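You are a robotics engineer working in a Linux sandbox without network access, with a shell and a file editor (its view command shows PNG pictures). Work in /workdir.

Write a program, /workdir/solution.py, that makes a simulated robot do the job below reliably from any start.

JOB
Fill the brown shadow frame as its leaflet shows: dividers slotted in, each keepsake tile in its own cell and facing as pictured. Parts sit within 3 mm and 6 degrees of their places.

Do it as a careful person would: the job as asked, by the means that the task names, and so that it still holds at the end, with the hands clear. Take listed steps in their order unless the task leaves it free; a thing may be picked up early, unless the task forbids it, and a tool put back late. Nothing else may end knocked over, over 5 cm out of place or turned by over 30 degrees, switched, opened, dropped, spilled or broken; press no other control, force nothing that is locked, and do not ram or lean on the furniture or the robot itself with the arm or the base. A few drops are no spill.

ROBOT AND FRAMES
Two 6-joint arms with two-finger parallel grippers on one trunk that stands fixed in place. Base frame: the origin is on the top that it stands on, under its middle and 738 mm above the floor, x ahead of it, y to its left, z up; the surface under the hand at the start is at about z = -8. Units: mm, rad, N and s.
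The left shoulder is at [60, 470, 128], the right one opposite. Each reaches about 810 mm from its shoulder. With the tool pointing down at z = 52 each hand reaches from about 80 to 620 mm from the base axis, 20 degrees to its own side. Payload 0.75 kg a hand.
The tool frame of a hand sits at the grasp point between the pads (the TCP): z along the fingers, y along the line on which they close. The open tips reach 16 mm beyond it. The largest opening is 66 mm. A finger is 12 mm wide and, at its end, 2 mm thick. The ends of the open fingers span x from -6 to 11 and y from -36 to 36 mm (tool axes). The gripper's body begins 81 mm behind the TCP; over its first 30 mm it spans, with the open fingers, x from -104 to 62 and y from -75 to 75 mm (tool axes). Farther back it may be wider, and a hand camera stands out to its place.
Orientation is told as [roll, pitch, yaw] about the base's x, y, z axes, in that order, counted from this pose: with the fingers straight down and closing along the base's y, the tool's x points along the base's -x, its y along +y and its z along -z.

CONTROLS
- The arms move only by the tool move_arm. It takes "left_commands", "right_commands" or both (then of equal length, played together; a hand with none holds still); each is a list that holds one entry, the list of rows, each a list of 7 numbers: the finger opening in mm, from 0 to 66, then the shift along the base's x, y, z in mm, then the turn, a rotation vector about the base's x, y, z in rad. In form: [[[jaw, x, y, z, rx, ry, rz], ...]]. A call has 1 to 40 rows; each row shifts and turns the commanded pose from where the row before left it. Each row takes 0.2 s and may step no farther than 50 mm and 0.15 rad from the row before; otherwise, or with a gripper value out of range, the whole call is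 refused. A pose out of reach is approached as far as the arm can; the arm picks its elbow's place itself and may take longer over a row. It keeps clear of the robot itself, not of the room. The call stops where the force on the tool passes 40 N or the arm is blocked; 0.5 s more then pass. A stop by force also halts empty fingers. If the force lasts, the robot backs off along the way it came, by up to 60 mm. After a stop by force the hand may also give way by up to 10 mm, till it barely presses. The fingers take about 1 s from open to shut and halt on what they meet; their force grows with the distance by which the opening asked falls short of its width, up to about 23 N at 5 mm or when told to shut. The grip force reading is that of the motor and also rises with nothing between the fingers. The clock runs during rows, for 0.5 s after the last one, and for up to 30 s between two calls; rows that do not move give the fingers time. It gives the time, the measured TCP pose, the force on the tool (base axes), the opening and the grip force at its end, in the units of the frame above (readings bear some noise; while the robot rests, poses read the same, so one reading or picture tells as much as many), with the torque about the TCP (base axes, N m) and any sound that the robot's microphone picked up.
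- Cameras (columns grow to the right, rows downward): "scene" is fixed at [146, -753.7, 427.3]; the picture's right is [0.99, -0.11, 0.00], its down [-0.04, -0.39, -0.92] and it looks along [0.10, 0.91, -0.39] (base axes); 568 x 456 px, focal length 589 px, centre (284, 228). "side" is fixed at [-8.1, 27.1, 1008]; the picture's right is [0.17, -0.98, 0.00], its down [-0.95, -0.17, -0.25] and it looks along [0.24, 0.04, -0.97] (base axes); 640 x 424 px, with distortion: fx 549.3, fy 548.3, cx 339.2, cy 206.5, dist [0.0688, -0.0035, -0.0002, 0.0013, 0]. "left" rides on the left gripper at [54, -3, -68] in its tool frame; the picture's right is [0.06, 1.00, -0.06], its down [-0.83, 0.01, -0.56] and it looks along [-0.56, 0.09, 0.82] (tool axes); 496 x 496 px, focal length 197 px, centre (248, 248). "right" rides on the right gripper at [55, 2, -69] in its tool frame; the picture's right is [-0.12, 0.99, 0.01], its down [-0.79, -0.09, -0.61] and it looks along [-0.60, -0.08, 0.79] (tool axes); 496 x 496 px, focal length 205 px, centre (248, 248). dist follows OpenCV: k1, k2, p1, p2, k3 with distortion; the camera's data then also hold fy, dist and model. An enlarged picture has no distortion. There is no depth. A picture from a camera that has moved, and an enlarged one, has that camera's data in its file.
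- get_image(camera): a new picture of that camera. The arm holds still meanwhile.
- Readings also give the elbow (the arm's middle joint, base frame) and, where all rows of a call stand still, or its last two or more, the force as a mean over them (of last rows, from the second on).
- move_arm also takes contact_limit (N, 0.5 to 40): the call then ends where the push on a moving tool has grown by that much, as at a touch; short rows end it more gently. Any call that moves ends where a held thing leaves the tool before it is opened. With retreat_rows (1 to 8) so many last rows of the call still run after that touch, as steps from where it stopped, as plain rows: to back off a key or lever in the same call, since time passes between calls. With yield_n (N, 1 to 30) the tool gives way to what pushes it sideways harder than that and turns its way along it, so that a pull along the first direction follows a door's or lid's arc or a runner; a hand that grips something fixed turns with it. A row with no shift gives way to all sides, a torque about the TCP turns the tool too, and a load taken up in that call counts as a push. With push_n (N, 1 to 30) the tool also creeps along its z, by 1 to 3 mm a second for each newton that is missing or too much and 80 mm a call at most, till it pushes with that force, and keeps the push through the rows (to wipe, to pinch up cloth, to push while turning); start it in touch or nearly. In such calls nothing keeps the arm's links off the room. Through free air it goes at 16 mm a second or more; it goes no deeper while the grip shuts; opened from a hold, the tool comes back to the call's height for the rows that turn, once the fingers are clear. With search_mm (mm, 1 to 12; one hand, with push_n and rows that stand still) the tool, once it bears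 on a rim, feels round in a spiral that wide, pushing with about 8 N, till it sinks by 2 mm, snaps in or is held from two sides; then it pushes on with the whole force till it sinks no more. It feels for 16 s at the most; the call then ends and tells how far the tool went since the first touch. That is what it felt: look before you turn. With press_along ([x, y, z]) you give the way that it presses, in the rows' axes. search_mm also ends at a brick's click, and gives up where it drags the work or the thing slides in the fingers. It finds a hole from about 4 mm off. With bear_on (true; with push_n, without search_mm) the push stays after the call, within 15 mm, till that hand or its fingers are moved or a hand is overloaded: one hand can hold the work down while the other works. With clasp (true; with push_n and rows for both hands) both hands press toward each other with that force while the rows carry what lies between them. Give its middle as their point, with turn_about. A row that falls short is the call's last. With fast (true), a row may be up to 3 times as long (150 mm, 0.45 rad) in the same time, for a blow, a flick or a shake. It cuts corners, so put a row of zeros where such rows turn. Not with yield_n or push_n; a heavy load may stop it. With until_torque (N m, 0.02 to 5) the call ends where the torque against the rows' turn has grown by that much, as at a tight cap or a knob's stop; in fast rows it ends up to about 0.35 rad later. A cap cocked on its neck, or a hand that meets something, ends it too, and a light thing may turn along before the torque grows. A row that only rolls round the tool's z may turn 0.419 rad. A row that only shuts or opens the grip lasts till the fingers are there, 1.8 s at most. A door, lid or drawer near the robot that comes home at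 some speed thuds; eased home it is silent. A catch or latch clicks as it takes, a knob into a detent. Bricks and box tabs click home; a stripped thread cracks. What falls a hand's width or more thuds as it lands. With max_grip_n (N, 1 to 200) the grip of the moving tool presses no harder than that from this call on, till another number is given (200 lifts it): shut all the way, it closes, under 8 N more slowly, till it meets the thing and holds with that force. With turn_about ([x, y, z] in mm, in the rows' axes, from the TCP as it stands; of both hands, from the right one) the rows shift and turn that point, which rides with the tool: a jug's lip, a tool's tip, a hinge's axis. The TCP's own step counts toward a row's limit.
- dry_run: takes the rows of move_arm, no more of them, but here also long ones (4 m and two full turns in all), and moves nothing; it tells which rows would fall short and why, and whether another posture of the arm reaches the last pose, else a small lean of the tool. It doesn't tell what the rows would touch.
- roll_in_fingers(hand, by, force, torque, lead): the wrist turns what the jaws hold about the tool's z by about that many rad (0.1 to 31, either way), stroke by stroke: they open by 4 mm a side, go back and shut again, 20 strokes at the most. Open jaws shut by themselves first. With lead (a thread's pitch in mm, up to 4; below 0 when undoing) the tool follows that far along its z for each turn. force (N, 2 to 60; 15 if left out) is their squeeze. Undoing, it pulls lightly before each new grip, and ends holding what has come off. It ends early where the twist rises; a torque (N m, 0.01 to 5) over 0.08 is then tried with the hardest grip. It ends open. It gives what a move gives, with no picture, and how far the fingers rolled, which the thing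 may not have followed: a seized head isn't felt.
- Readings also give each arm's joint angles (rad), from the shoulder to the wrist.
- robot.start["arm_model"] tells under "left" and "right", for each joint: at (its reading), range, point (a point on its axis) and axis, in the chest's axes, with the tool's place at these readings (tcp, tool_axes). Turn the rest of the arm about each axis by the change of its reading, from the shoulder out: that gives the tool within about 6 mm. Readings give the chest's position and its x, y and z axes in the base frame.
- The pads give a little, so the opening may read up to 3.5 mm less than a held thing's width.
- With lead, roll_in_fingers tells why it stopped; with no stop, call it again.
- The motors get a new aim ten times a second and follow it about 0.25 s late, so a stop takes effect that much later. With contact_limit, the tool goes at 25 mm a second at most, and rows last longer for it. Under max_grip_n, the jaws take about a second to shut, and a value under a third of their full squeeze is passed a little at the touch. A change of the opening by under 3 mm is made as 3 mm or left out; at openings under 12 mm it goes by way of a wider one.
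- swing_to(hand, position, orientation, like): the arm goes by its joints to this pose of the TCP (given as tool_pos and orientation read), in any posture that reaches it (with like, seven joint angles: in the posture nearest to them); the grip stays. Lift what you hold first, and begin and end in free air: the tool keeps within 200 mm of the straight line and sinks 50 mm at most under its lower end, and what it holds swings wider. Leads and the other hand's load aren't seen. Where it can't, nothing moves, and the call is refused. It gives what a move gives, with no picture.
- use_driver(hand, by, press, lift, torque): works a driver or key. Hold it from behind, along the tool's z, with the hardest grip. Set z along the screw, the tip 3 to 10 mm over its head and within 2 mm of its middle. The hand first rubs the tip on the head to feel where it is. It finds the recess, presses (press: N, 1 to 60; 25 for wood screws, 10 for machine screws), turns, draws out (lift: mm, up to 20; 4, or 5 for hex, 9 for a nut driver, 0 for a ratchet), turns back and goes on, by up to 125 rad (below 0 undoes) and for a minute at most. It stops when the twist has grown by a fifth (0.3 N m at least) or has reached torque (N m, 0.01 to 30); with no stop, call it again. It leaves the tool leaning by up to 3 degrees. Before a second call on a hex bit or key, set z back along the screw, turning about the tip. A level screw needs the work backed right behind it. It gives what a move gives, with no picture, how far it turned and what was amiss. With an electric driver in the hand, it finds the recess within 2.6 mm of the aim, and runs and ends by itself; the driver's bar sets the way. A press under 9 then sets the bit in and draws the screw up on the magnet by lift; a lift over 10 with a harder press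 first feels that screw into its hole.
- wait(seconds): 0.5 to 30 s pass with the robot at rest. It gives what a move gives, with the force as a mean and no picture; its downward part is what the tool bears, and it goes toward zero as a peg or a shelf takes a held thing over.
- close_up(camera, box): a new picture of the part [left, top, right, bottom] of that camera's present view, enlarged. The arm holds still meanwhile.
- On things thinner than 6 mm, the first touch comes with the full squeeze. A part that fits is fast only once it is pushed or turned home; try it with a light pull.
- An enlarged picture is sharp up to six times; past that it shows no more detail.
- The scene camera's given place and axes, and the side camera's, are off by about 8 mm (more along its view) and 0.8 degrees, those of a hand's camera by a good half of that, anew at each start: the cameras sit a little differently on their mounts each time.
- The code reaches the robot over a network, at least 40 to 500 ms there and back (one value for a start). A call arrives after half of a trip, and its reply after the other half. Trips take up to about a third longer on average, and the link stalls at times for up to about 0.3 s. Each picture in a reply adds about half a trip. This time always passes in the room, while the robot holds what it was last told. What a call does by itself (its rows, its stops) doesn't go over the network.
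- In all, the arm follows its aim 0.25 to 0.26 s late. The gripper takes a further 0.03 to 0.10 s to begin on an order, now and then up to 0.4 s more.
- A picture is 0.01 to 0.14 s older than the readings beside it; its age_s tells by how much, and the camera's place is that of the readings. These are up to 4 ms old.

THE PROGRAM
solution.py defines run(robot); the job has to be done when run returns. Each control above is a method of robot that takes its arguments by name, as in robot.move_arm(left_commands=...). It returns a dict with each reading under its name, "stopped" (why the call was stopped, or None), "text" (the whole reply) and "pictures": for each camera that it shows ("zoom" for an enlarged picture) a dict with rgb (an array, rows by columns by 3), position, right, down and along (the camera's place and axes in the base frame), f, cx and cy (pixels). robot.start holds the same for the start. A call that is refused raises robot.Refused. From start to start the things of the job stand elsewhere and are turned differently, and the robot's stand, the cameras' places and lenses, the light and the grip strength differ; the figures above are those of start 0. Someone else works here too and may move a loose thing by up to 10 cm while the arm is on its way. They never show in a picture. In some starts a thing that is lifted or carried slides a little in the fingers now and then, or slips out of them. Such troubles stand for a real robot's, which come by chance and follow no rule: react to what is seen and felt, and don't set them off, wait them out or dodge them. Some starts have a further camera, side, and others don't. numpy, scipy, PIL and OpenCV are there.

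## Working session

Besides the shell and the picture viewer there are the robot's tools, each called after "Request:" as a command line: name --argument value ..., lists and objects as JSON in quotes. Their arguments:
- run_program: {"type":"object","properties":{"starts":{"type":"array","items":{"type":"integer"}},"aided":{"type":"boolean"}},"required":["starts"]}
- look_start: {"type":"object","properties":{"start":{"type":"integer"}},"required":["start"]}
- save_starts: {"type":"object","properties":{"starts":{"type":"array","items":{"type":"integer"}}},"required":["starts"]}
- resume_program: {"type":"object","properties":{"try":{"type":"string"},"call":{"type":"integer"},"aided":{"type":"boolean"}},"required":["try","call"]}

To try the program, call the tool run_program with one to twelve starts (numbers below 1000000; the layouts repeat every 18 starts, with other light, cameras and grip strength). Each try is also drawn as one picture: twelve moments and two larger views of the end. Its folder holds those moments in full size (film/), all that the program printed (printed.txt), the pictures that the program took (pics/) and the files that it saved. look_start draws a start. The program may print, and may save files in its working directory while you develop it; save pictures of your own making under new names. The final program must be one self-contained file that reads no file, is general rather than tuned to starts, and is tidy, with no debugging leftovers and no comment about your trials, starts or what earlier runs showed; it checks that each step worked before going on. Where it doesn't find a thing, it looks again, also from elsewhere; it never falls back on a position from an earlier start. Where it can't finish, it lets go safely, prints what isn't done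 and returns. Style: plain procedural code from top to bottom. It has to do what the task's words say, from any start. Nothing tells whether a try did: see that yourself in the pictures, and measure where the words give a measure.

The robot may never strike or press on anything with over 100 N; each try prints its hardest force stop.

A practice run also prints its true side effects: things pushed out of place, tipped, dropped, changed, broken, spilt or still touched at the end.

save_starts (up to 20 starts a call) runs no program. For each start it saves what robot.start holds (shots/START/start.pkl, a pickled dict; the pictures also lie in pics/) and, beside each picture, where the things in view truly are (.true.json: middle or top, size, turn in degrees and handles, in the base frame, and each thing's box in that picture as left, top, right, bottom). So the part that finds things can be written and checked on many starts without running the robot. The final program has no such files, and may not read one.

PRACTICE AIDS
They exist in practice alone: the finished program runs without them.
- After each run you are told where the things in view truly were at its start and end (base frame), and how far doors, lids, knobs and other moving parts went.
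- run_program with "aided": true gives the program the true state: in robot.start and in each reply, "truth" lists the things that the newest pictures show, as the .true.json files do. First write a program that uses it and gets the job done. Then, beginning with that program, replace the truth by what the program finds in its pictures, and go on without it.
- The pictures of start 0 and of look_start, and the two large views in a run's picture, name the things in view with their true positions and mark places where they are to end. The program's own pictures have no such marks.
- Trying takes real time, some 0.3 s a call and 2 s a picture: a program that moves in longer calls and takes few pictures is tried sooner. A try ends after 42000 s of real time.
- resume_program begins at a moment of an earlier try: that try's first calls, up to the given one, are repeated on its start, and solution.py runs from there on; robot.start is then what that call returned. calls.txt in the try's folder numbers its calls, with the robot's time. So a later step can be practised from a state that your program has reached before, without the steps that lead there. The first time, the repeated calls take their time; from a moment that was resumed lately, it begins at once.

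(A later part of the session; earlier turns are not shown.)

View /workdir/v/m.png

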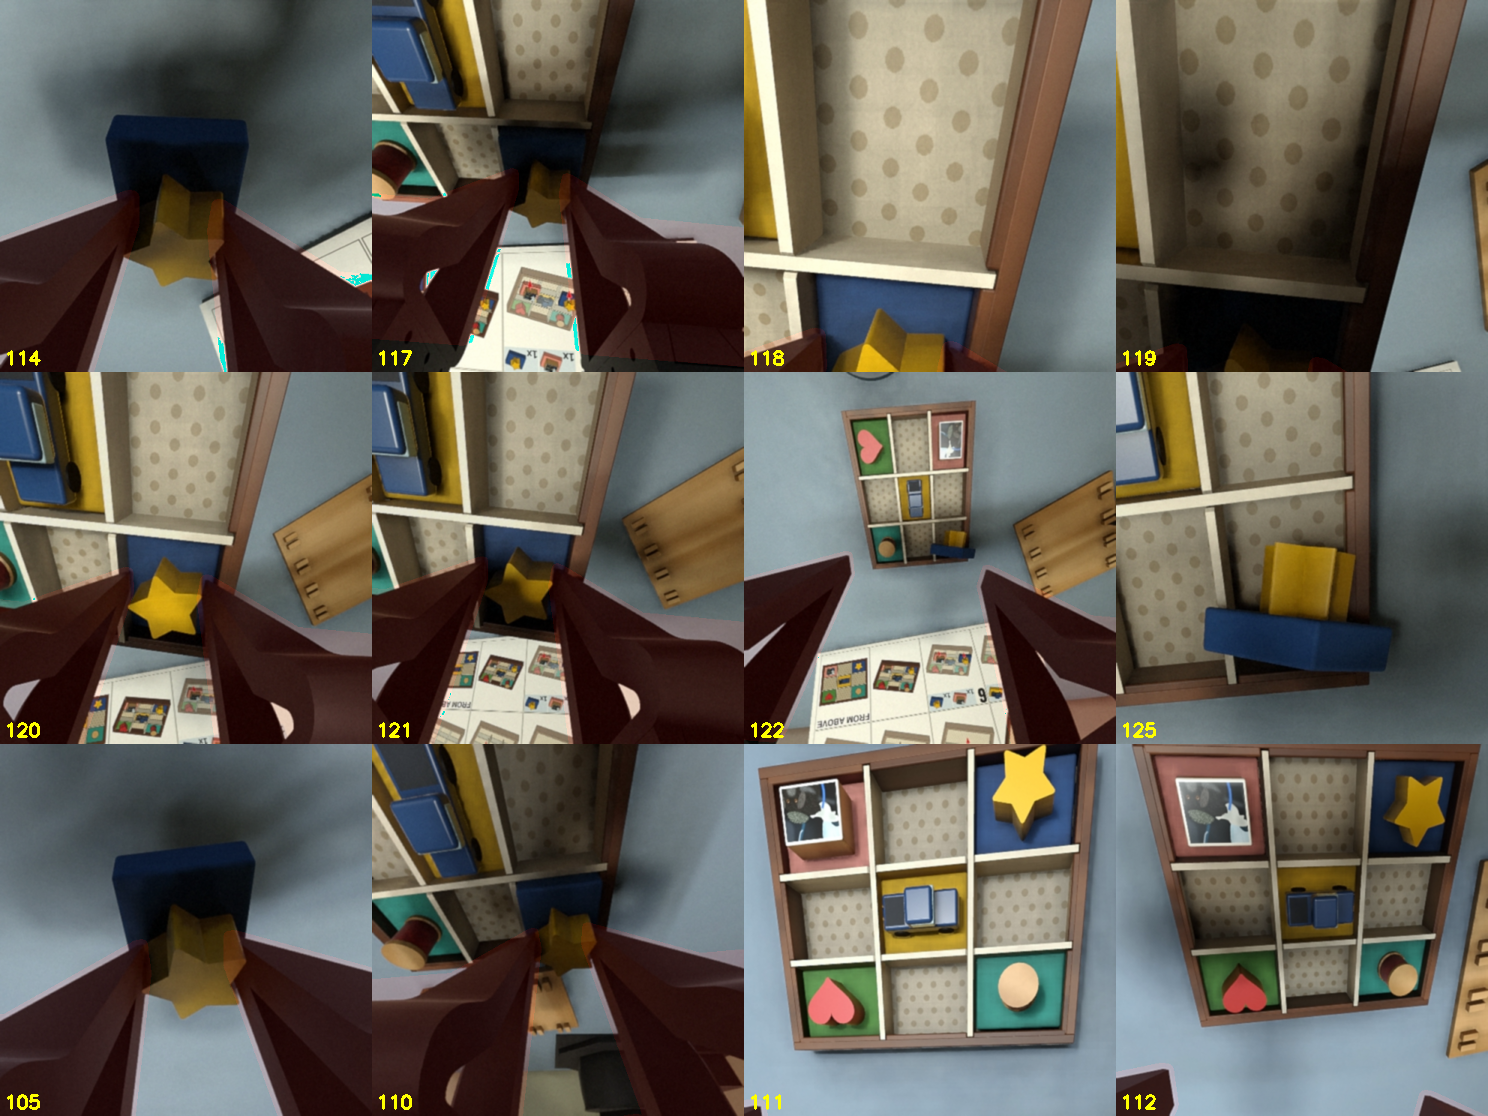

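```bash
cd /workdir && grep -h -A1 "held thing left" runs/0{3,4,5}*/log.txt | grep "set down" | awk '{print $NF}' | tr '\n' ' '; echo; grep -A75 "tile heart" runs/056_start94/log.txt | cut -c1-140 | head -42; echo =====; grep -A200 "pick stroke" runs/056_start110/log.txt | grep -A130 -m1 "pick short" | grep -v "  frame" | cut -c1-130 | head -72
```

```text
66.69] 109.81] 58.91] 29.29] -3.25] 15.22] -10.96] 38.06] 34.24] 122.93] ] 20.01] 56.94] 39.36] 35.53] 35.58] 30.44] 32.31] 29.84] 31.71] 31.56] 32.86] 31.27] 33.72] 34.01] ] 38.47] 32.35] 33.86] 34.06] 66.31] 34.07] 65.83] 27.69] 
tile heart 71 (1.0, 202, array([ 209.41, -208.79,   -2.21,   -0.36,   -0.4 ,  150.33]))
  facing [3.56 0.79]
== pick heart right 1.1 [  0.    -1.33  38.04  11.24  11.24 -89.49]
hover 72 0.99 179 [ 0.66  0.27  0.55 -0.26 -0.15  0.09]
shut 31.4 32.9 [ 1.74  0.23  0.21 -0.    0.   -0.  ]
    hold 73 [0.99 0.98] 187 [-0.08  0.1   0.34  0.11  0.    0.17]
set down True [100.57  -0.59  -2.6 ]
tile heart 74 (0.96, 254, array([101.4 ,  -0.47,  -2.34,  -0.33,  -0.27,  89.83]))
  facing [3.66 0.95]
== pick heart left 1.2 [  0.    -1.33  38.04  11.24  11.24 -89.49]
hover 75 0.97 250 [ 1.47  0.63  0.98  0.18  0.25 -0.18]
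shut 31.4 32.9 [ 0.88 -0.53 -0.27 -0.   -0.    0.01]
    hold 76 [0.43 0.92] 188 [0.   0.86 1.44 2.72 0.02 0.19]
    frame 77 0.59 249 [ 0.12  0.59 -3.69 -1.22 -0.14 -0.6 ]
    frame 78 0.47 187 [-2.5   1.17  3.33  1.04 -0.12 -1.54]
  sight [-1.65 -0.32 29.27 -0.21  0.21 -0.08] held [0.   0.21 0.95 2.98 0.02 0.19]
relocate frame 79 0.7263084650039673 0.9638418079096045 [-0.19 -0.96  3.05  1.28 -0.2   0.58]
no route left [299.92 370.48 280.08] [297.39 103.57  95.37]
set down True [98.95  0.4  -1.6 ]
tile heart 80 (0.98, 255, array([99.76, -0.21, -1.76, -0.4 ,  0.05, 89.89]))
  facing [3.45 1.06]
== pick heart left 2.9 [  0.    -1.33  38.04  11.24  11.24 -89.49]
hover 81 0.95 249 [ 0.52  0.92  0.45  0.09  0.01 -0.01]
shut 31.4 32.9 [0.42 0.48 0.38 0.   0.01 0.  ]
    hold 82 [0.14 0.99] 189 [-0.01 -0.59  2.12 -0.51 -0.1  -0.39]
set down True [ 69.59 119.58  -1.2 ]
tile heart 83 (0.96, 245, array([ 70.92, 119.68,  -1.24,  -0.44,   0.04,   0.12]))
  facing [3.7  0.94]
== pick heart left 0.2 [  0.     2.52  39.45   0.     0.   -90.  ]
hover 84 0.91 261 [-1.11 -1.27  0.26 -0.67  0.21 -0.19]
shut 31.4 32.9 [ 0.27 -0.56 -0.06  0.01  0.   -0.  ]
    hold 85 [0.18 0.82] 191 [ 0.15 -0.87  0.13 -0.02 -0.22  0.04]
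    frame 86 0.65 275 [-0.26  2.27  0.65  0.15  0.16 -0.27]
    frame 87 0.58 218 [ 0.07 -0.43 -2.    0.16 -0.02 -0.08]
    hold 87 [0.36 0.77] 178 [-0.78  1.3  -1.22  3.99  0.26 -6.07]
  sight [-2.16  2.31 29.3   3.78  0.41 -5.75] held [-0.63  0.15 -1.15  3.95  0.04 -6.02]
  peck [0. 0.] 5 [-0.06 -0.01 26.91 -0.03 -0.22  0.03]
    frame 88 0.68 216 [ 0.85 -0.24 -0.7   0.    0.09  0.13]
    hold 88 [0.72 0.81] 145 [-0.07 -0.52  0.47 -1.62  0.04 -0.39]
  sight [-1.16 -0.32 17.67 -1.59 -0.19 -0.46] held [-0.76 -0.39 -0.71  2.33  0.18 -6.41]
  sink 0 [-1.64  3.36  6.98  0.36  0.19 -0.11] [-1.9  2.4  0.1]
  sink 0 [-0.22  0.41  0.72  0.03 -0.05 -0.07] [-0.8  1.3  3.5]
=====
== pick short left 1.1 [  0.37  -0.    25.72  22.44  -0.   178.6 ]
hover 73 0.93 85 [23.98 -0.67  0.08 -0.    0.01  0.  ]
shut 2.7 3.1 [-0.12  0.14  0.19  0.    0.   -0.  ]
    hold 75 [0.35 0.36] 383 [-7.65 -0.19  0.3  -0.15 -0.49  0.16]
  sight [-6.47  0.45 28.73 -0.28 -0.54 -0.11] held [-7.49 -0.19  0.46 -0.15 -0.49  0.16]
  peck [0. 0.] 1 [ 0.24 -0.09 25.24 -0.39  0.1  -0.13]
    hold 77 [0.19 0.43] 372 [ 1.63 -0.08  0.3  -0.14  2.2   0.08]
  sight [ 1.59  0.72 18.96 -0.18  2.73 -0.19] held [-5.86 -0.27  0.77 -0.29  1.71  0.24]
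  peck [0. 0.] 1 [-0.42 -0.23 24.71  0.02 -0.12 -0.09]
    hold 79 [0.32 0.43] 386 [ 1.27 -0.03  0.2  -0.12  0.95  0.14]
  sight [ 0.41  1.04 21.14  0.41  0.93  0.1 ] held [-4.59 -0.29  0.94 -0.41  2.66  0.38]
  peck [0. 0.] 3 [-0.16  0.32 25.13  0.12  0.11  0.1 ]
    hold 81 [0.21 0.46] 375 [-0.54 -0.19  0.24 -0.39  3.27  0.21]
  sight [-0.67  0.65 17.87 -0.13  3.6   0.28] held [-5.11 -0.48  1.21 -0.81  5.93  0.58]
  peck [0.6 0. ] 5 [ 0.8   0.1  24.71 -0.1  -0.07 -0.17]
    hold 83 [0.22 0.55] 391 [-9.08  0.13  0.62  0.17  2.02 -0.  ]
  sight [-8.49  0.86 20.21  0.38  2.14 -0.19] held [-14.08  -0.43   2.77  -0.65   7.96   0.56]
  peck [-0.6  0. ] 1 [-0.45  0.27 25.62 -0.1   0.29 -0.08]
    hold 85 [0.29 0.54] 374 [0.35 0.04 0.39 0.15 1.56 0.01]
  sight [-0.67  1.11 20.64  0.33  1.89 -0.17] held [-13.68  -0.38   3.1   -0.51   9.51   0.55]
  peck [0.  0.6] 4 [ 0.1   0.63 24.87  0.   -0.02  0.01]
    hold 87 [0.27 0.69] 409 [-11.43   0.29   0.52   0.34   3.45  -0.44]
  sight [-10.99   0.59  18.55   0.67   3.6   -0.53] held [-24.87  -0.18   5.5   -0.22  12.97   0.07]
  peck [ 0.  -0.6] 7 [ 0.25 -0.33 24.93 -0.12 -0.09  0.  ]
    hold 89 [0.48 0.7 ] 392 [-0.43  0.21  1.16  0.09  0.08 -0.26]
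  sight [-0.55  1.02 21.07  0.1   0.07 -0.23] held [-25.03   0.03   6.72  -0.16  13.04  -0.2 ]
  peck [0. 0.] 3 [ 0.28 -0.27 24.56  0.05 -0.01 -0.  ]
    hold 91 [0.7 0.7] 385 [ 0.29 -0.1  -0.04  0.15 -0.12  0.31]
  sight [ 0.2   0.05 15.98  0.01  0.17 -0.1 ] held [-25.03   0.03   6.72  -0.16  13.04  -0.2 ]
  sink 1 [-0.34  1.16 14.36  0.3   0.35 -0.06] [-1.5  2.8 12.5]
  sink 2 [-0.96  2.22 14.49  0.7   0.52 -0.19] [-1.6  2.6 12.5]
  sink 3 [-0.94  2.53 14.48  0.82  0.52 -0.37] [-0.4  1.6 11.1]
  sink 4 [-1.51  3.28 14.46  0.87  0.75 -0.37] [-0.3  1.8 14.5]
  sink 5 [-1.68  3.83 14.24  1.1   0.75 -0.21] [ 0.5 -0.2 13.1]
  peck [1.1 0.5] 1 [ 0.97  0.35 24.73  0.13 -0.1  -0.04]
    hold 93 [0.33 0.74] 386 [ 1.35 -0.07 -2.16 -0.01 -5.41  0.07]
  sight [ 2.46  0.3  16.44  0.27 -5.39 -0.12] held [-24.2   -0.05   4.32  -0.17   7.64  -0.12]
  peck [-1.1 -0.5] 3 [-1.33 -0.53 24.26 -0.06  0.04 -0.17]
    hold 95 [0.48 0.65] 400 [-0.   -0.14  0.35 -0.02  0.41  0.54]
  sight [-0.86  0.27 21.43  0.34  0.46  0.31] held [-24.16  -0.19   4.66  -0.16   8.04   0.42]
  peck [ 0.5 -1.1] 1 [ 0.13 -1.14 25.05  0.07 -0.03  0.11]
    hold 97 [0.32 0.66] 374 [-0.41  0.1   1.12  0.07  2.61 -0.34]
  sight [-0.39  0.3  16.75  0.08  2.55 -0.07] held [-24.41  -0.08   5.83  -0.12  10.66   0.07]
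  peck [-0.5  1.1] 2 [-0.34  1.09 24.83  0.16 -0.03  0.04]
    hold 99 [0.7 0.7] 391 [-0.34 -0.   -0.01 -0.22 -0.06 -0.03]
  sight [-0.44  1.16 21.46  0.62  0.21 -0.1 ] held [-24.41  -0.08   5.83  -0.12  10.66   0.07]
  peck [0. 0.] 5 [-0.37 -0.04 24.41 -0.05  0.21  0.12]
    hold 101 [0.7 0.7] 372 [-0.07 -0.03  0.    0.    0.07  0.01]
  sight [ 0.03 -0.35 15.07 -0.03  0.12  0.06] held [-24.41  -0.08   5.83  -0.12  10.66   0.07]
  sink 1 [-0.55  1.14 14.83  0.44  0.32  0.03] [-1.7  2.3 13.7]
  sink 2 [-0.92  1.71 15.    0.72  0.56  0.23] [-1.8  1.5 14.2]
  sink 3 [-1.1   2.22 14.79  0.72  0.55 -0.06] [-0.4  2.4 11.9]
  sink 4 [-1.5   3.67 14.63  1.01  0.72 -0.08] [-0.7 -0.6 13.2]
  sink 5 [-2.42  4.26 14.56  1.23  0.84  0.07] [-0.1 -0.2 13.8]
set down True [ 129.45 -121.3    -6.48]
relocate stand 103 0.7938852310180664 0.96529284164859 [ 0.47  1.38 -0.27  0.01 -0.01  0.3 ]
  divider short False 41 0.96 635 [ 128.87 -120.92    3.62]
== pick short right 1.7 [ 7.54  0.   23.88  0.   14.32  0.  ]
hover 106 1.0 186 [1.27 0.68 0.98 0.   0.01 0.04]
shut 2.4 3.1 [-0.49  1.35 -0.21 -0.   -0.    0.  ]
    hold 108 [0.3  0.77] 309 [-0.27 -0.17 -3.85  0.05 -0.12  0.25]
  sight [ 0.77 -0.91 22.63  0.32 -0.46  0.22] held [-0.85 -0.17 -3.92  0.05  0.03  0.25]
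  peck [0. 0.] 0 [-0.19 -0.2  25.41 -0.17  0.02  0.04]
    hold 110 [0.8  0.82] 289 [-0.1   0.07  0.15  0.21  0.01  0.  ]
  sight [ 0.61 -0.81 17.88 -0.09 -0.11 -0.  ] held [-0.85 -0.17 -3.92  0.05  0.03  0.25]
  sink 0 [ 0.09 -0.84 10.98 -0.21 -0.08 -0.03] [-0.1 -0.1  0.7]
  sink 0 [ 0.82  0.17  4.3  -0.21  0.03  0.11] [ 0.5 -0.5  1.6]
  sink 0 [ 0.4  -0.71 -0.42 -0.21  0.03  0.12] [ 0.2 -0.3  2.2]
seated? short 112 [0.93 0.93 0.93 0.93] [ 0.07 -0.13  0.55 -1.53  0.12  0.03]
== pick short left 0.2 [ -3.7   0.   25.3   0.    0.  180. ]
hover 114 0.84 134 [ 1.16  1.2   0.62 -0.25 -0.03  0.27]
shut 2.4 3.1 [-0.43 -0.68 -0.06  0.   -0.01 -0.  ]
```

```bash
cd /workdir && wc -l src/*.py && cat src/75_handling.py
```

```text
   79 src/10_geometry.py
  216 src/20_arm.py
  138 src/30_shapes.py
  251 src/40_vision.py
   83 src/45_scanning.py
   84 src/50_calib.py
   82 src/60_moves.py
  243 src/65_finding.py
  185 src/70_grips.py
  206 src/75_handling.py
  166 src/80_inserting.py
  140 src/90_main.py
 1873 total
# ---------------------------------------------------------------- picking up and setting down

TILE_GRIP, EDGE_GRIP, FULL_GRIP = 9, 14, 200
PRESS = 20
TIPS = np.array([(PAD_X, -15, TIP_Z), (PAD_X, 15, TIP_Z)])
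PADS = shift(PAD_X, 0, 10) @ ON_EDGE


def holds(move):
    return abs(move["arm"]["opening"] - move["shut"]) < (1.2 if move["shut"] < 6 else 5)


def has_snapped(move):
    """Whether a divider that was pinched by its edges has turned upright between the pads."""
    return move["edgewise"] and 0.8 < move["arm"]["opening"] < 4.5


def held_part(move):
    """The part, at the pose that it now has in the fingers."""
    move["part"]["pose"] = tool_pose(move["arm"]) @ move["held"]
    return move["part"]


def approach(world, move):
    """Look at the part once more from just above it, then lower the open fingers round it. Tells whether that worked."""
    arm, part, grip = move["arm"], move["part"], move["grip"]
    divider, flat, offered = part["kind"] in HALF_LENGTH, move["edgewise"], "meeting" in move
    part["sure"], arm["jaw"] = False, 50.0
    world["tried"].append(part["pose"] @ grip)
    if not travel(world, arm, part["pose"] @ grip @ shift(0, 0, -HOVER - 12 * flat)):
        return False
    move["view"] = look(arm, None if divider else corners(part), 50)
    axes = part["pose"] @ shift(0, 0, DIVIDER_HEIGHT / 2) @ ON_EDGE if flat else part["pose"]
    doubt = (3, 3, 3, 0.06, 0.03, 0.04) if abs(axes[2, 2]) < 0.998 else (3, 3, 1.5, 0.008, 0.008, 0.04)
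    found = locate([move["view"]], part, others_of(world, part), doubt, (30, 7) if divider and not offered else 7, 0.04, axes)
    log("hover", move["view"]["n"], round(found["score"], 2), found["count"], d6(found["pose"], part["pose"]))  # DEV
    if found["score"] > (0.45 if divider else 0.55) and found["count"] > 30:
        part["pose"] = found["pose"]
    elif not offered:
        return False
    goal, arm["jaw"] = part["pose"] @ grip, move["opening"]
    upward = np.array([0, 0, 1]) if flat else part["pose"][:3, 2]
    settle(arm, shift(*upward * (GRIP_DEPTH + 6)) @ goal, TIPS, (1.0, 1.5), 7)
    return lower(arm, goal)


def grasp(world, move):
    """Close the fingers on a part. Tells whether they hold it."""
    if not approach(world, move):
        return False
    arm, part, grip = move["arm"], move["part"], move["grip"]
    divider, flat, goal = part["kind"] in HALF_LENGTH, move["edgewise"], part["pose"] @ grip
    if flat:
        log("  pressing", arm["force"], difference(tool_pose(arm), goal)[:3])  # DEV
        relax(arm)
        log("  pressing", arm["force"], difference(tool_pose(arm), goal)[:3])  # DEV
    elif norm(apply(tool_pose(arm), TIPS) - apply(goal, TIPS), axis=1).max() > 2:
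        settle(arm, goal, TIPS, (1.2, 1.2), 3)
    miss = difference(inv(goal) @ tool_pose(arm) @ PADS, PADS)
    set_jaw(arm, 0, max_grip_n=EDGE_GRIP if flat else FULL_GRIP if divider else TILE_GRIP)
    set_jaw(arm, 0)
    move["held"] = inv(grip @ nudged(np.eye(4), miss * (1, 0, 1, 0, 1, 0), PADS[:3, 3]))
    move.update(shut=max(arm["opening"], move["width"] - 5.5), posture=inv(underside(part)) if flat else np.eye(4))
    log("shut", arm["opening"], round(move["width"], 1), miss)  # DEV
    world["holding"][arm["name"]] = move
    if max(0.8, move["width"] - 5.5) < arm["opening"] < move["width"] + 3 or has_snapped(move):
        return True
    let_go(world, move)
    return False


def let_go(world, move):
    """Open the fingers a little and draw them off the part."""
    arm = move["arm"]
    set_jaw(arm, max(arm["jaw"], move["width"] + 10), max_grip_n=FULL_GRIP)
    world["holding"].pop(arm["name"], None)
    away = -tool_pose(arm)[:3, 2] if move["edgewise"] else (tool_pose(arm) @ inv(move["grip"]))[:3, 2]
    return glide(arm, shift(*HOVER * away) @ tool_pose(arm), 10)


def measure_hold(world, move, views, margin):
    """Measure the part in the fingers. Its old pose stays unless a new one fits better by the margin."""
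    part, tool = held_part(move), tool_pose(move["arm"])
    others = others_of(world, part)
    doubt = (3, 3, 0.5, 0.008, 0.008, 0.08) if move["width"] < 6 else (3, 2, 1.5, 0.2 if move["edgewise"] else 0.02, 0.06, 0.06)
    kept = fit(views, part, others, np.full(6, 1e-5), 1.0)
    found = locate(views, part, others, doubt, 7, 0.2, tool @ PADS)
    for turn in (-0.35, 0.35) if found["score"] < 0.65 and part["kind"] in BASE_COLOURS else ():
        swung = dict(part, pose=tool @ PADS @ spin(0, 0, turn) @ inv(PADS) @ move["held"])
        found = max(found, locate(views, swung, others, doubt, 7, 0.15, tool @ PADS), key=lambda fitted: fitted["score"])
    log("    hold", views[0]["n"], np.array([kept["score"], found["score"]]), found["count"], d6(found["pose"], part["pose"]))  # DEV
    if found["score"] > max(kept["score"] + margin, 0.3):
        move["held"] = inv(tool) @ found["pose"]
    return held_part(move)


def lift(world, move):
    """Grip a part and lift it. Tells whether it came along."""
    arm = move["arm"]
    log("== pick", move["part"]["kind"], arm["name"], round(move["cost"], 1), d6(move["grip"] @ pose(DOWN, 0)))  # DEV
    if not grasp(world, move):
        return False
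    move["stood"], above = dict(move["part"]), raised(arm, tool_pose(arm), tool_pose(arm)[2, 3] + HOVER)
    return glide(arm, above, 10) and holds(move)


def stays_behind(world, move, base):
    """Whether the stand or the frame is still seen on the table now that a divider has been lifted off it."""
    others = [thing for thing in others_of(world, base) if thing is not move["part"]]
    before, after = (locate([view], base, others + [divider], ON_TABLE, 12, 0.08)["score"]
                     for view, divider in ((move["view"], move["stood"]), (look(move["arm"]), move["part"])))
    log("  stays?", base["kind"], round(before, 2), round(after, 2))  # DEV
    return after >= 0.6 * before


def pick(world, move):
    """Lift a part and see that it came alone and how it hangs. A divider that brings its base along is put back."""
    arm, part = move["arm"], move["part"]
    if not (park(world, arm["other"]) and lift(world, move)):
        return False
    held_part(move)
    bases = [base for base in (world["stand"], world["frame"]) if lies_over(middle_of(move["stood"]), base, 0)]
    if part["kind"] in BASE_COLOURS:
        measure_hold(world, move, [look(arm, corners(part), 70)], 0)
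    elif not all(stays_behind(world, move, base) for base in bases):
        world["stuck"].append(move["stood"])
        lower(arm, move["stood"]["pose"] @ inv(move["held"]))
        held_part(move)
        let_go(world, move)
        return False
    return True


def set_down(world, move, places):
    """Put the held part in the first of these places that suits the arm, and let go of it."""
    arm = move["arm"]
    for goal in (place @ inv(move["held"]) for place in places):
        if not holds(move):
            break
        if pose_cost(world, arm, move["part"], goal, move["width"]) < 30 and travel(world, arm, shift(0, 0, 25) @ goal):
            settle(arm, shift(0, 0, 10) @ goal, TIPS, (2, 1.5), 4)
            lower(arm, shift(0, 0, -2) @ goal)
            break
    held_part(move)
    log("set down", holds(move), move["part"]["pose"][:3, 3])  # DEV
    let_go(world, move)


def relay(world, options, seats, limit):
    """Move a part to a place from which an arm can bring it to its seat at a cost under the limit. Tells whether there is one."""
    if not options:
        return False
    part = min(options, key=lambda option: option["cost"])["part"]
    without = dict(world, loose=[thing for thing in world["loose"] if thing is not part])
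    places = free_places(world, part)
    for place in places[:90:3] + places[90::11]:
        move = best_move(world, [option for option in options if option["part"] is part], [place])
        onward = move and move["cost"] < 12 and best_move(without, grip_options(without, dict(part, pose=place)), seats)
        if onward and onward["cost"] < limit:
            if pick(world, move):
                set_down(world, move, [place] + places)
            return True
    return False


def hand_over(world, giving, taking):
    """Pass a divider from hand to hand. Tells whether the second hand has it."""
    giver, taker, part = giving["arm"], taking["arm"], giving["part"]
    if not (park(world, taker) and travel(world, giver, taking["meeting"] @ giving["grip"]) and holds(giving)):
        return False
    measure_hold(world, giving, [look(giver, corners(held_part(giving)))], 0)
    view = visit(world, corners(part), (-90, 110 * taker["side"], 230), arms=[taker], alone=False)
    if view:
        axes = part["pose"] @ shift(0, 0, DIVIDER_HEIGHT / 2)
        seen = locate([view], part, others_of(world, part), (4, 4, 4, 0.05, 0.05, 0.03), 12, 0.05, axes)
        log("  offered", view["n"], round(seen["score"], 2), seen["count"], d6(seen["pose"], part["pose"]))  # DEV
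        part["pose"] = seen["pose"] if seen["score"] > 0.4 else part["pose"]
    if not (holds(giving) and grasp(dict(world, gap=-10), taking)):
        glide(taker, tool_pose(taker) @ shift(0, 0, -HOVER))
        return False
    let_go(world, giving)
    glide(giver, tool_pose(giver) @ shift(0, 0, -50))
    return park(world, giver) and holds(taking)


def loosen(world, move):
    """Push a jammed divider along its length with one finger, while the other one holds the stand still."""
    arm, part, force = move["arm"], move["part"], 0
    log("== pick stroke", arm["name"], round(move["cost"], 1), move["anchor"], len(move["steps"]))  # DEV
    if not (park(world, arm["other"]) and approach(world, move)):
        return
    anchor, world["stuck"] = apply(part["pose"], move["anchor"]), []
    for grip, arm["jaw"] in 3 * move["steps"][:1] + move["steps"]:
        force += 0.4 * (PRESS - arm["force"][2])
        if not bear_down(arm, part["pose"] @ grip, anchor, force):
            break
        log("  stroke", round(force), arm["force"], round(arm["jaw"]), arm["opening"], d6(tool_pose(arm), part["pose"] @ grip), TR(arm))  # DEV
    else:
        if arm["opening"] > arm["jaw"] + 0.5:
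            set_jaw(arm, arm["jaw"] - 3)
    log("  stroke end", arm["force"], arm["opening"], TR(arm))  # DEV
    relax(arm)
    log("  eased", arm["force"], d6(tool_pose(arm), part["pose"] @ grip), TR(arm))  # DEV
    arm["jaw"] += 4
    glide(arm, shift(0, 0, HOVER) @ tool_pose(arm), 6)
    log("  up", TR(arm))  # DEV
```

```bash
cd /workdir && cat src/70_grips.py
```

```text
# ---------------------------------------------------------------- choosing a grip

GRIP_DEPTH, HOVER = 13.0, 32.0
QUARTER = np.pi / 2
FEET = [rectangle(-50, 55, -55, 55), rectangle(-50, 168, 362, 580), rectangle(-50, 168, -580, -362)]
STAR_POINTS = QUARTER + np.arange(5) * 0.4 * np.pi
# Where each part can be pinched: x, y, the direction in which the fingers close, the width there, and a cost.
PINCHES = {"long": [(x, 0, QUARTER, 3, abs(x) / 25) for x in (0, -15, 15, -40, 40)],
           "short": [(x, 0, QUARTER, 3, abs(x) / 20) for x in (0, -7, 7, -42, 42)],
           "spool": [(0, 0, angle, 22, abs(np.sin(2 * angle)) / 3) for angle in np.arange(4) * np.pi / 4],
           "heart": [(0, 5.8, 0, 30.7, 0), (0, 0.5, QUARTER, 26, 1.5)],
           "star": [(2.6 * np.cos(angle), 2.6 * np.sin(angle) - 1.45, angle, 28, 0) for angle in STAR_POINTS],
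           "photo": [(0, 0, 0, 33.7, 0), (0, 0, QUARTER, 25.7, 0)],
           "truck": [(-1, 0, QUARTER, 17.3, 0)]}


def pinch_pose(place, closing, tilt):
    """The tool pose with the fingertips at a place, leaning about the level line along which they close."""
    return shift(*place) @ spin(0, 0, closing - QUARTER) @ spin(0, tilt, 0) @ pose(DOWN, 0) @ shift(-PAD_X, 0, -TIP_Z)


def hand_room(things, tool, opening, closing=True):
    """How far the fingers, with the room that they close on, and the rest of the hand stay from the edges of these things."""
    edges = np.vstack([apply(inv(tool) @ placement(thing), part["edges"][:, :3]) for thing in things for part in thing["shape"]])
    x, y, back = edges[:, 0] - PAD_X, np.abs(edges[:, 1]) - opening / 2, TIP_Z - edges[:, 2]
    gaps = [x - 5 - 0.195 * back, -x - 5 - 0.365 * back, y - 1.7 - 0.44 * back, 2 - 3 * back] + [0.1 * back - y] * (not closing)
    return np.max(gaps, axis=0).min(), (norm(edges[::4, None] - HAND[4:, :3], axis=2) - HAND[4:, 3]).min()


def pose_cost(world, arm, part, tool, opening):
    """How awkward it is to grip or let go of a part with the tool there; infinite where that can't be done."""
    above = shift(0, 0, HOVER) @ tool
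    room = min(clearance(world, tool), clearance(world, above))
    q = joints_for(arm, tool) if room > 6 else None
    if q is None or any(joints_for(arm, off) is None for off in (shift(0, 0, 8) @ above, tool @ shift(0, 0, -HOVER - 12))):
        return np.inf
    fingers, body = hand_room(others_of(world, part), tool, opening)
    body = min(body, (apply(tool, HAND[2:, :3])[:, 2] - HAND[2:, 3]).min() - world["table"])
    tight = [(5 - fingers) / 2, (12 - body) / 4, (25 - room) / 12, (0.9 - q[2]) / 0.2, (0.8 - q[4]) / 0.3, (abs(q[5]) - 1.8) / 0.7]
    return np.sum(np.maximum(tight, 0) ** 2) + 0.1 * abs(q[5]) if body > 3 else np.inf


def staleness(world, tool):
    """A cost for tool poses like those that have been tried in vain for this step."""
    return sum(1.5 * np.exp(-norm(difference(tool, tried) / np.repeat((40, 3), 3))) for tried in world["tried"])


def underside(part):
    """The plane that a flat or leaning divider rests on, as a pose in its own frame."""
    roll, half = np.arctan2(-part["pose"][2, 1], part["pose"][2, 2]), DIVIDER_HEIGHT * part["scale"] / 2
    return shift(0, 0, half) @ spin(roll, 0, 0) @ shift(0, 0, -half * abs(np.cos(roll)) - 1.5)


def pinches_of(part):
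    """Tool poses on a part, each with the width that it pinches and a cost. A flat divider is pinched by its edges."""
    scale, kind = part["scale"], part["kind"]
    level, spots = shift(0, 0, TILE_HEIGHTS.get(kind, DIVIDER_HEIGHT) * scale - GRIP_DEPTH), PINCHES[kind]
    if is_flat(part):
        level, width = underside(part) @ shift(0, 0, -2), np.abs(part["pose"][2, 1:3]) @ (DIVIDER_HEIGHT, 3)
        spots = [(end * x, 0, QUARTER, width, abs(HALF_LENGTH[kind] - 17 - x) / 20)
                 for end in (-1, 1) for x in np.arange(HALF_LENGTH[kind] - 7, 20, -7)]
    return [(level @ pinch_pose((x * scale, y * scale, 0), closing + flip, tilt), width * scale, cost + 4 * abs(tilt))
            for (x, y, closing, width, cost), flip, tilt in itertools.product(spots, (0, np.pi), (0, -0.25, 0.25, -0.5, 0.5))]


def grip_options(world, part, arms=None):
    """The ways in which the arms can grip a part, the easiest first."""
    options = []
    for arm, (grip, width, cost) in itertools.product(arms or world["arms"].values(), pinches_of(part)):
        tool, opening = part["pose"] @ grip, width + (10 if part["kind"] in HALF_LENGTH else 16)
        cost += pose_cost(world, arm, part, tool, opening) + staleness(world, tool)
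        if np.isfinite(cost):
            options.append(dict(arm=arm, part=part, grip=grip, width=width, opening=opening, edgewise=is_flat(part), cost=cost))
    return sorted(options, key=lambda option: option["cost"])


def best_move(world, options, places):
    """Of these grips and these places for the part, the pair that suits best, or None."""
    best, least = None, np.inf
    for option, place in itertools.product(sorted(options, key=lambda option: option["cost"]), places):
        if option["cost"] < least:
            arm, tool = option["arm"], place @ option["grip"]
            cost = option["cost"] + pose_cost(world, arm, option["part"], tool, option["width"])
            if cost < least and joints_for(arm, shift(0, 0, RIM + HOVER) @ tool) is not None:
                best, least = dict(option, place=place, cost=cost), cost
    return best


def room_at(things, points):
    """How far points on the table lie from these things and from the robot's feet."""
    bare = np.ones((900, 1200), np.uint8)
    for outline in FEET + [corners(thing) for thing in things]:
        cv2.fillConvexPoly(bare, cv2.convexHull((outline[:, 1::-1] + (600, 200)).astype(np.int32)), 0)
    return sample(cv2.distanceTransform(bare, cv2.DIST_L2, 3), np.array(points)[..., 1::-1] + (600, 200))


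def free_places(world, part):
    """Upright poses for a part on the bare table, those nearest to the middle of both arms' reach first."""
    spine = np.outer(np.linspace(-1, 1, 9), (HALF_LENGTH.get(part["kind"], 8), 0, 0))
    places = [shift(x, y, world["table"]) @ spin(0, 0, yaw)
              for x, y, yaw in grid(range(70, 400, 30), range(-240, 451, 30), QUARTER * np.arange(4))]
    rooms = room_at(others_of(world, part) + [world["leaflet"]], [apply(place, spine) for place in places]).min(1)
    places = [place for place, room in zip(places, rooms) if room > 42]
    return sorted(places, key=lambda place: norm((place[:2, 3] - (235, 0)) * (0.6, 1)))


def hands_gap(arm, tool, other_tool):
    return gap_between(balls(arm, joints_for(arm, tool)), balls(arm["other"], joints_for(arm["other"], other_tool)))


def plan_taking(world, giving, seats):
    """Where, over bare table if may be, and how the other hand can take a flat divider over so as to reach a seat. Or None."""
    giver, part, taker = giving["arm"], giving["part"], giving["arm"]["other"]
    spots = grid((220, 170, 280, 340), (0, -70, 70))
    order = np.argsort(-np.minimum(room_at(others_of(world, part) + [world["leaflet"]], spots[None])[0], 50), kind="stable")
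    for (x, y), turn in itertools.product(spots[order], (0, np.pi)):
        meeting = shift(x, y, world["table"] + 130) @ spin(-taker["side"] * np.pi / 4, 0, 0) @ spin(0, 0, turn)
        if pose_cost(world, giver, part, meeting @ giving["grip"], 0) < 4:
            options = [option for option in grip_options(world, dict(part, pose=meeting), [taker])
                       if hands_gap(giver, meeting @ giving["grip"], meeting @ option["grip"]) > 12]
            taking = best_move(world, [dict(option, part=part, meeting=meeting) for option in options], seats)
            if taking:
                return taking
    return None


def on_stand(world, part):
    return part["kind"] in HALF_LENGTH and lies_over(middle_of(part), world["stand"], 0)


def caught_ends(world, part):
    """The ends of an upright divider that run through a slot of the stand, or the inner end of a flat one.

    Each is told as a level pose with x pointing out, and how far out from the stand's middle it lies.
    """
    ends, foot = [], part["pose"] @ (underside(part) if is_flat(part) else np.eye(4))
    for turn in (np.eye(4), HALF_TURN):
        end = foot @ turn @ shift(HALF_LENGTH[part["kind"]] * part["scale"], 0, 0)
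        local = inv(placement(world["stand"])) @ end
        x, y = local[:2, 3]
        at_blocks = y + np.tan(yaw_of(local)) * (np.copysign(SLOT_X, x) - x)
        if is_flat(part) or (abs(at_blocks % SLOT_PITCH - SLOT_PITCH / 2) < 4.5 and abs(x) > SLOT_X):
            ends.append((end, abs(x)))
    return [min(ends, key=lambda end: end[1])] if is_flat(part) else ends


def state_of(world, part):
    """How a part lies. A jammed divider runs askew through a slot of the stand, or has been seen to lift the stand."""
    if lies_over(middle_of(part), world["frame"], 0):
        return "astray"
    ends = caught_ends(world, part) if on_stand(world, part) else []
    if ends and any(same_place(part, other) for other in world["stuck"]):
        return "jammed"
    if is_flat(part):
        return "flat"
    askew = 0.075 < abs(np.sin(yaw_of(part["pose"]) - yaw_of(world["stand"]["pose"]))) < 0.15
    if askew and any(reach > SLOT_X + 5 for _, reach in ends):
        return "jammed"
    return "slotted" if ends else "free"


def straddle(anchor, pusher, flip, tilt):
    """The tool pose with a fingertip at each of two points."""
    y = flip * unit(pusher - anchor)
    x = unit(np.cross(y, (0, 0, -1)))
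    return pose(np.c_[x, y, np.cross(x, y)], (anchor + pusher) / 2) @ spin(0, tilt, 0) @ shift(-PAD_X, 0, -TIP_Z)


def plan_strokes(world, part):
    """Ways for one fingertip to brace on the stand, behind a block if may be, while the other pushes a jammed divider's end."""
    plans, flat = [], is_flat(part)
    neighbours = [thing for thing in others_of(world, part) if thing is not world["stand"]]
    for arm, (end, reach), side, flip in itertools.product(world["arms"].values(), caught_ends(world, part), (-1, 1), (-1, 1)):
        brace = -50 if flat else max((SLOT_X - 10 - reach) * part["scale"], -55)
        aside, first, last, lean = (17, 2, 2, 0) if flat else (9.3, 9, 10.5, 0.215)
        anchor = apply(end, (brace, aside * side, 1))
        pushers = apply(end, np.linspace((8, 0, first), (brace + 15, 0, last), max(2, int(-brace / 5))))
        steps = [(straddle(anchor, pusher, flip, -0.085 - lean * flip * side), norm(pusher - anchor)) for pusher in pushers]
        cost = sum(pose_cost(world, arm, part, tool, -OPEN) + max(0, 6 - hand_room(neighbours, tool, span, False)[0]) ** 2
                   for tool, span in (steps[0], steps[-1])) + staleness(world, steps[0][0])
        if np.isfinite(cost):
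            steps = [(inv(part["pose"]) @ tool, span) for tool, span in steps]
            plans.append(dict(arm=arm, part=part, grip=steps[0][0], opening=steps[0][1], edgewise=flat, cost=cost,
                              steps=steps, anchor=apply(inv(part["pose"]), anchor)))
    return plans
```

```bash
cd /workdir && cat src/80_inserting.py
```

```text
# ---------------------------------------------------------------- inserting

DITHER = [(0, 0), (0, 0), (0, 0), (0.6, 0), (-0.6, 0), (0, 0.6), (0, -0.6), (0, 0), (1.1, 0.5), (-1.1, -0.5), (0.5, -1.1),
          (-0.5, 1.1), (0, 0)]


def feet(part):
    half = (HALF_LENGTH[part["kind"]], 1.5) if part["kind"] in HALF_LENGTH else (26.2, 20.2)
    return grid((-half[0], half[0]), (-half[1], half[1]), (0,)) * part["scale"]


def over_seat(world, move, height, aside=(0, 0)):
    """The tool pose that holds the part at a height over its seat."""
    return world["frame"]["pose"] @ move["seat"] @ shift(*aside, height) @ inv(move["held"])


def foot_offsets(world, part, seat):
    return apply(inv(world["frame"]["pose"] @ seat) @ part["pose"], feet(part)) - feet(part)


def height_over_seat(world, move):
    return foot_offsets(world, held_part(move), move["seat"])[:, 2].max()


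def watch(world, move):
    """Bring the free hand to where it sees the whole divider over its seat from the side."""
    helper, place = move["arm"]["other"], world["frame"]["pose"] @ move["seat"] @ shift(0, 0, 30)
    target, ends, options = place[:3, 3], apply(place, feet(move["part"])), []
    hand = apply(over_seat(world, move, 18), HAND[:, :3])
    for bearing, far, high in grid(helper["side"] * QUARTER + np.linspace(-1.3, 1.3, 13), (230, 290, 350), (150, 210)):
        eye = target + (far * np.cos(bearing), far * np.sin(bearing), high)
        hidden = (norm(np.cross(hand[:, None] - eye, unit(ends - eye)), axis=2) < HAND[:, 3:] + 10).any()
        goal = facing(helper, eye, target, bearing + np.pi)
        if clearance(world, goal) > 20 and (apply(goal, HAND[:, :3])[:, 2] - HAND[:, 3]).min() > world["table"] + 80:
            options.append((2 * np.cos(bearing - yaw_of(place)) ** 4 + far / 300 + 2 * hidden, goal))
    goals = [goal for _, goal in sorted(options, key=lambda option: option[0]) if joints_for(helper, goal) is not None]
    return any(travel(world, helper, goal) for goal in goals if arm_room(world, helper, joints_for(helper, goal)) > 12)


def register(world, views):
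    """Measure the frame in the first view, and correct the other cameras to agree. Gives the views that show it."""
    frame, good = world["frame"], []
    for view in views:
        start = dict(frame, pose=levelled(world, frame["pose"]))
        doubt, reach = ((3, 3, 3, 0.01, 0.01, 0.03), 12) if good else ((3, 3, 1.5, 0.005, 0.005, 0.03), 7)
        seen = locate([view], start, others_of(world, frame), doubt, reach, 0.04)
        log("    frame", view["n"], round(seen["score"], 2), seen["count"], d6(seen["pose"], frame["pose"]))  # DEV
        if seen["score"] < 0.55 or seen["count"] < 50:
            break
        if good:
            view["pose"] = frame["pose"] @ inv(seen["pose"]) @ view["pose"]
        else:
            frame["pose"] = seen["pose"]
        good.append(view)
    return good


def look_down(move):
    held_part(move)
    return look(move["arm"], apply(tool_pose(move["arm"]), grid((-15, 85), (-55, 55), (25,))))


def sight(world, move, watched, margin):
    """Measure the frame and the held part against each other. Tells whether the frame was seen."""
    arm, part = move["arm"], move["part"]
    views = [look_down(move)]
    if watched:
        views.append(look(arm["other"], np.vstack([corners(world["frame"]), corners(part)]), 6))
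    views = register(world, views)
    if views:
        measure_hold(world, move, views, margin)
    log("  sight", d6(part["pose"], world["frame"]["pose"] @ move["seat"]), "held", d6(move["held"] @ np.eye(4), inv(move["grip"])))  # DEV
    return bool(views)


def sink(world, move, aside):
    """Take a part that has entered its seat down to the floor, rocking it where it sticks."""
    stalls = 0
    for _ in range(12):
        height = height_over_seat(world, move)
        if height < 1.2 or stalls > (4 if height > 3.5 else 1):
            break
        if not lower(move["arm"], over_seat(world, move, max(height - 8 - stalls, -3), aside), 0.003 * stalls):
            return False
        stalls = stalls + 1 if height_over_seat(world, move) > height - 2 else 0
        log("  sink", stalls, d6(move["part"]["pose"], world["frame"]["pose"] @ move["seat"]), move["arm"]["force"])  # DEV
    return height_over_seat(world, move) < 6


def peck(world, move, watched):
    """Lower the part into its seat. Where it lands on an edge, lift it and try again a little aside, away from that edge."""
    arm, part, rim, drift = move["arm"], move["part"], (RIM - FLOOR) * world["scale"], np.zeros(2)
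    for dither in DITHER:
        aside = drift + dither
        settle(arm, over_seat(world, move, rim + 3, aside), apply(move["held"], feet(part)), (0.55, 1.2), 9)
        log("  peck", aside, STEPS[-1][1], d6(held_part(move)["pose"], world["frame"]["pose"] @ move["seat"]))  # DEV
        lower(arm, over_seat(world, move, rim - 6, aside))
        if not (holds(move) and sight(world, move, watched, 0.08)):
            break
        if height_over_seat(world, move) < rim - 3 and sink(world, move, aside):
            return True
        tipped = (inv(world["frame"]["pose"] @ move["seat"]) @ part["pose"])[:2, 2]
        drift += 0.7 * unit(tipped) * (norm(tipped) > 0.03 and part["kind"] in BASE_COLOURS)
        if norm(difference(move["held"], inv(move["grip"]))[3:]) > 0.4:
            break
    return False


def insert(world, move):
    """Carry the held part to the frame, which may have been moved, and put it into its seat. Tells whether it went in."""
    arm, part, rim = move["arm"], move["part"], (RIM - FLOOR) * world["scale"]
    for _ in range(3):
        if not (travel(world, arm, over_seat(world, move, rim + HOVER)) and holds(move)):
            return False
        if register(world, [look_down(move)]):
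            watched = part["kind"] in HALF_LENGTH and watch(world, move)
            glide(arm, over_seat(world, move, rim + 12), 12)
            settle(arm, over_seat(world, move, rim + 6), apply(move["held"], feet(part)), (2, 2), 3)
            if sight(world, move, watched, 0 if watched else 0.08):
                return peck(world, move, watched)
        if not relocate(world, world["frame"], [arm["other"]]):
            return False
    return False


def look_into_frame(world):
    """Two views of the frame from different sides, both in agreement with its pose."""
    frame = world["frame"]
    for _ in range(2):
        across = max((frame["pose"][:3, :3] @ (65, y, 0) for y in (-65, 65)), key=lambda way: abs(way[1]))
        views = [visit(world, corners(frame), side * across + (-20, 0, 280), 10) for side in (-1, 1)]
        views = register(world, [view for view in views if view])
        if views or not relocate(world, frame):
            break
    return views


def is_seated(world, views, part, seat):
    """Measure a part that lies in the frame, and tell by its top edges whether it sits in its seat."""
    place = world["frame"]["pose"] @ seat
    starts = [place @ shift(0, 0, height) for height in (0, 5, 11)] + [part["pose"]]
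    fits = [fit(views, dict(part, pose=start), others_of(world, part), (2, 2, 4, 0.015, 0.04, 0.03), 5) for start in starts]
    found = max(fits, key=lambda fitted: fitted["score"] + 0.08 * (fitted is fits[0]))
    part["pose"], part["sure"] = found["pose"], found["score"] > 0.53
    height, limit = (DIVIDER_HEIGHT, 3) if part["kind"] in HALF_LENGTH else (BASE_HEIGHT, 4.5)
    top = feet(part) + (0, 0, height)
    offsets = apply(inv(place) @ part["pose"], top) - top
    log("seated?", part["kind"], views and views[0]["n"], np.array([f["score"] for f in fits]), d6(found["pose"], place))  # DEV
    return part["sure"] and np.abs(offsets.mean(0)).max() < limit and np.abs(offsets).max() < 1.5 * limit


def build_in(world, part, seat):
    """From now on the part belongs to the frame's model: it hides and colours, but its edges aren't fitted."""
    frame = world["frame"]
    within = inv(placement(frame)) @ placement(part)
    frame["shape"] = frame["shape"] + [dict(piece, frame=within @ piece["frame"], edges=np.zeros((0, 6))) for piece in part["shape"]]
    world["loose"] = [thing for thing in world["loose"] if thing is not part]
    world["built"].append((part, seat))


def still_seated(world):
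    """The kinds of those parts that a last look shows in their seats."""
    views, frame = look_into_frame(world), dict(world["frame"], shape=SHAPES["frame"])
    built = [(dict(part, pose=frame["pose"] @ seat), seat) for part, seat in world["built"]]
    apart = dict(world, frame=frame, loose=world["loose"] + [part for part, _ in built])
    return [part["kind"] for part, seat in built if is_seated(apart, views, part, seat)]
```

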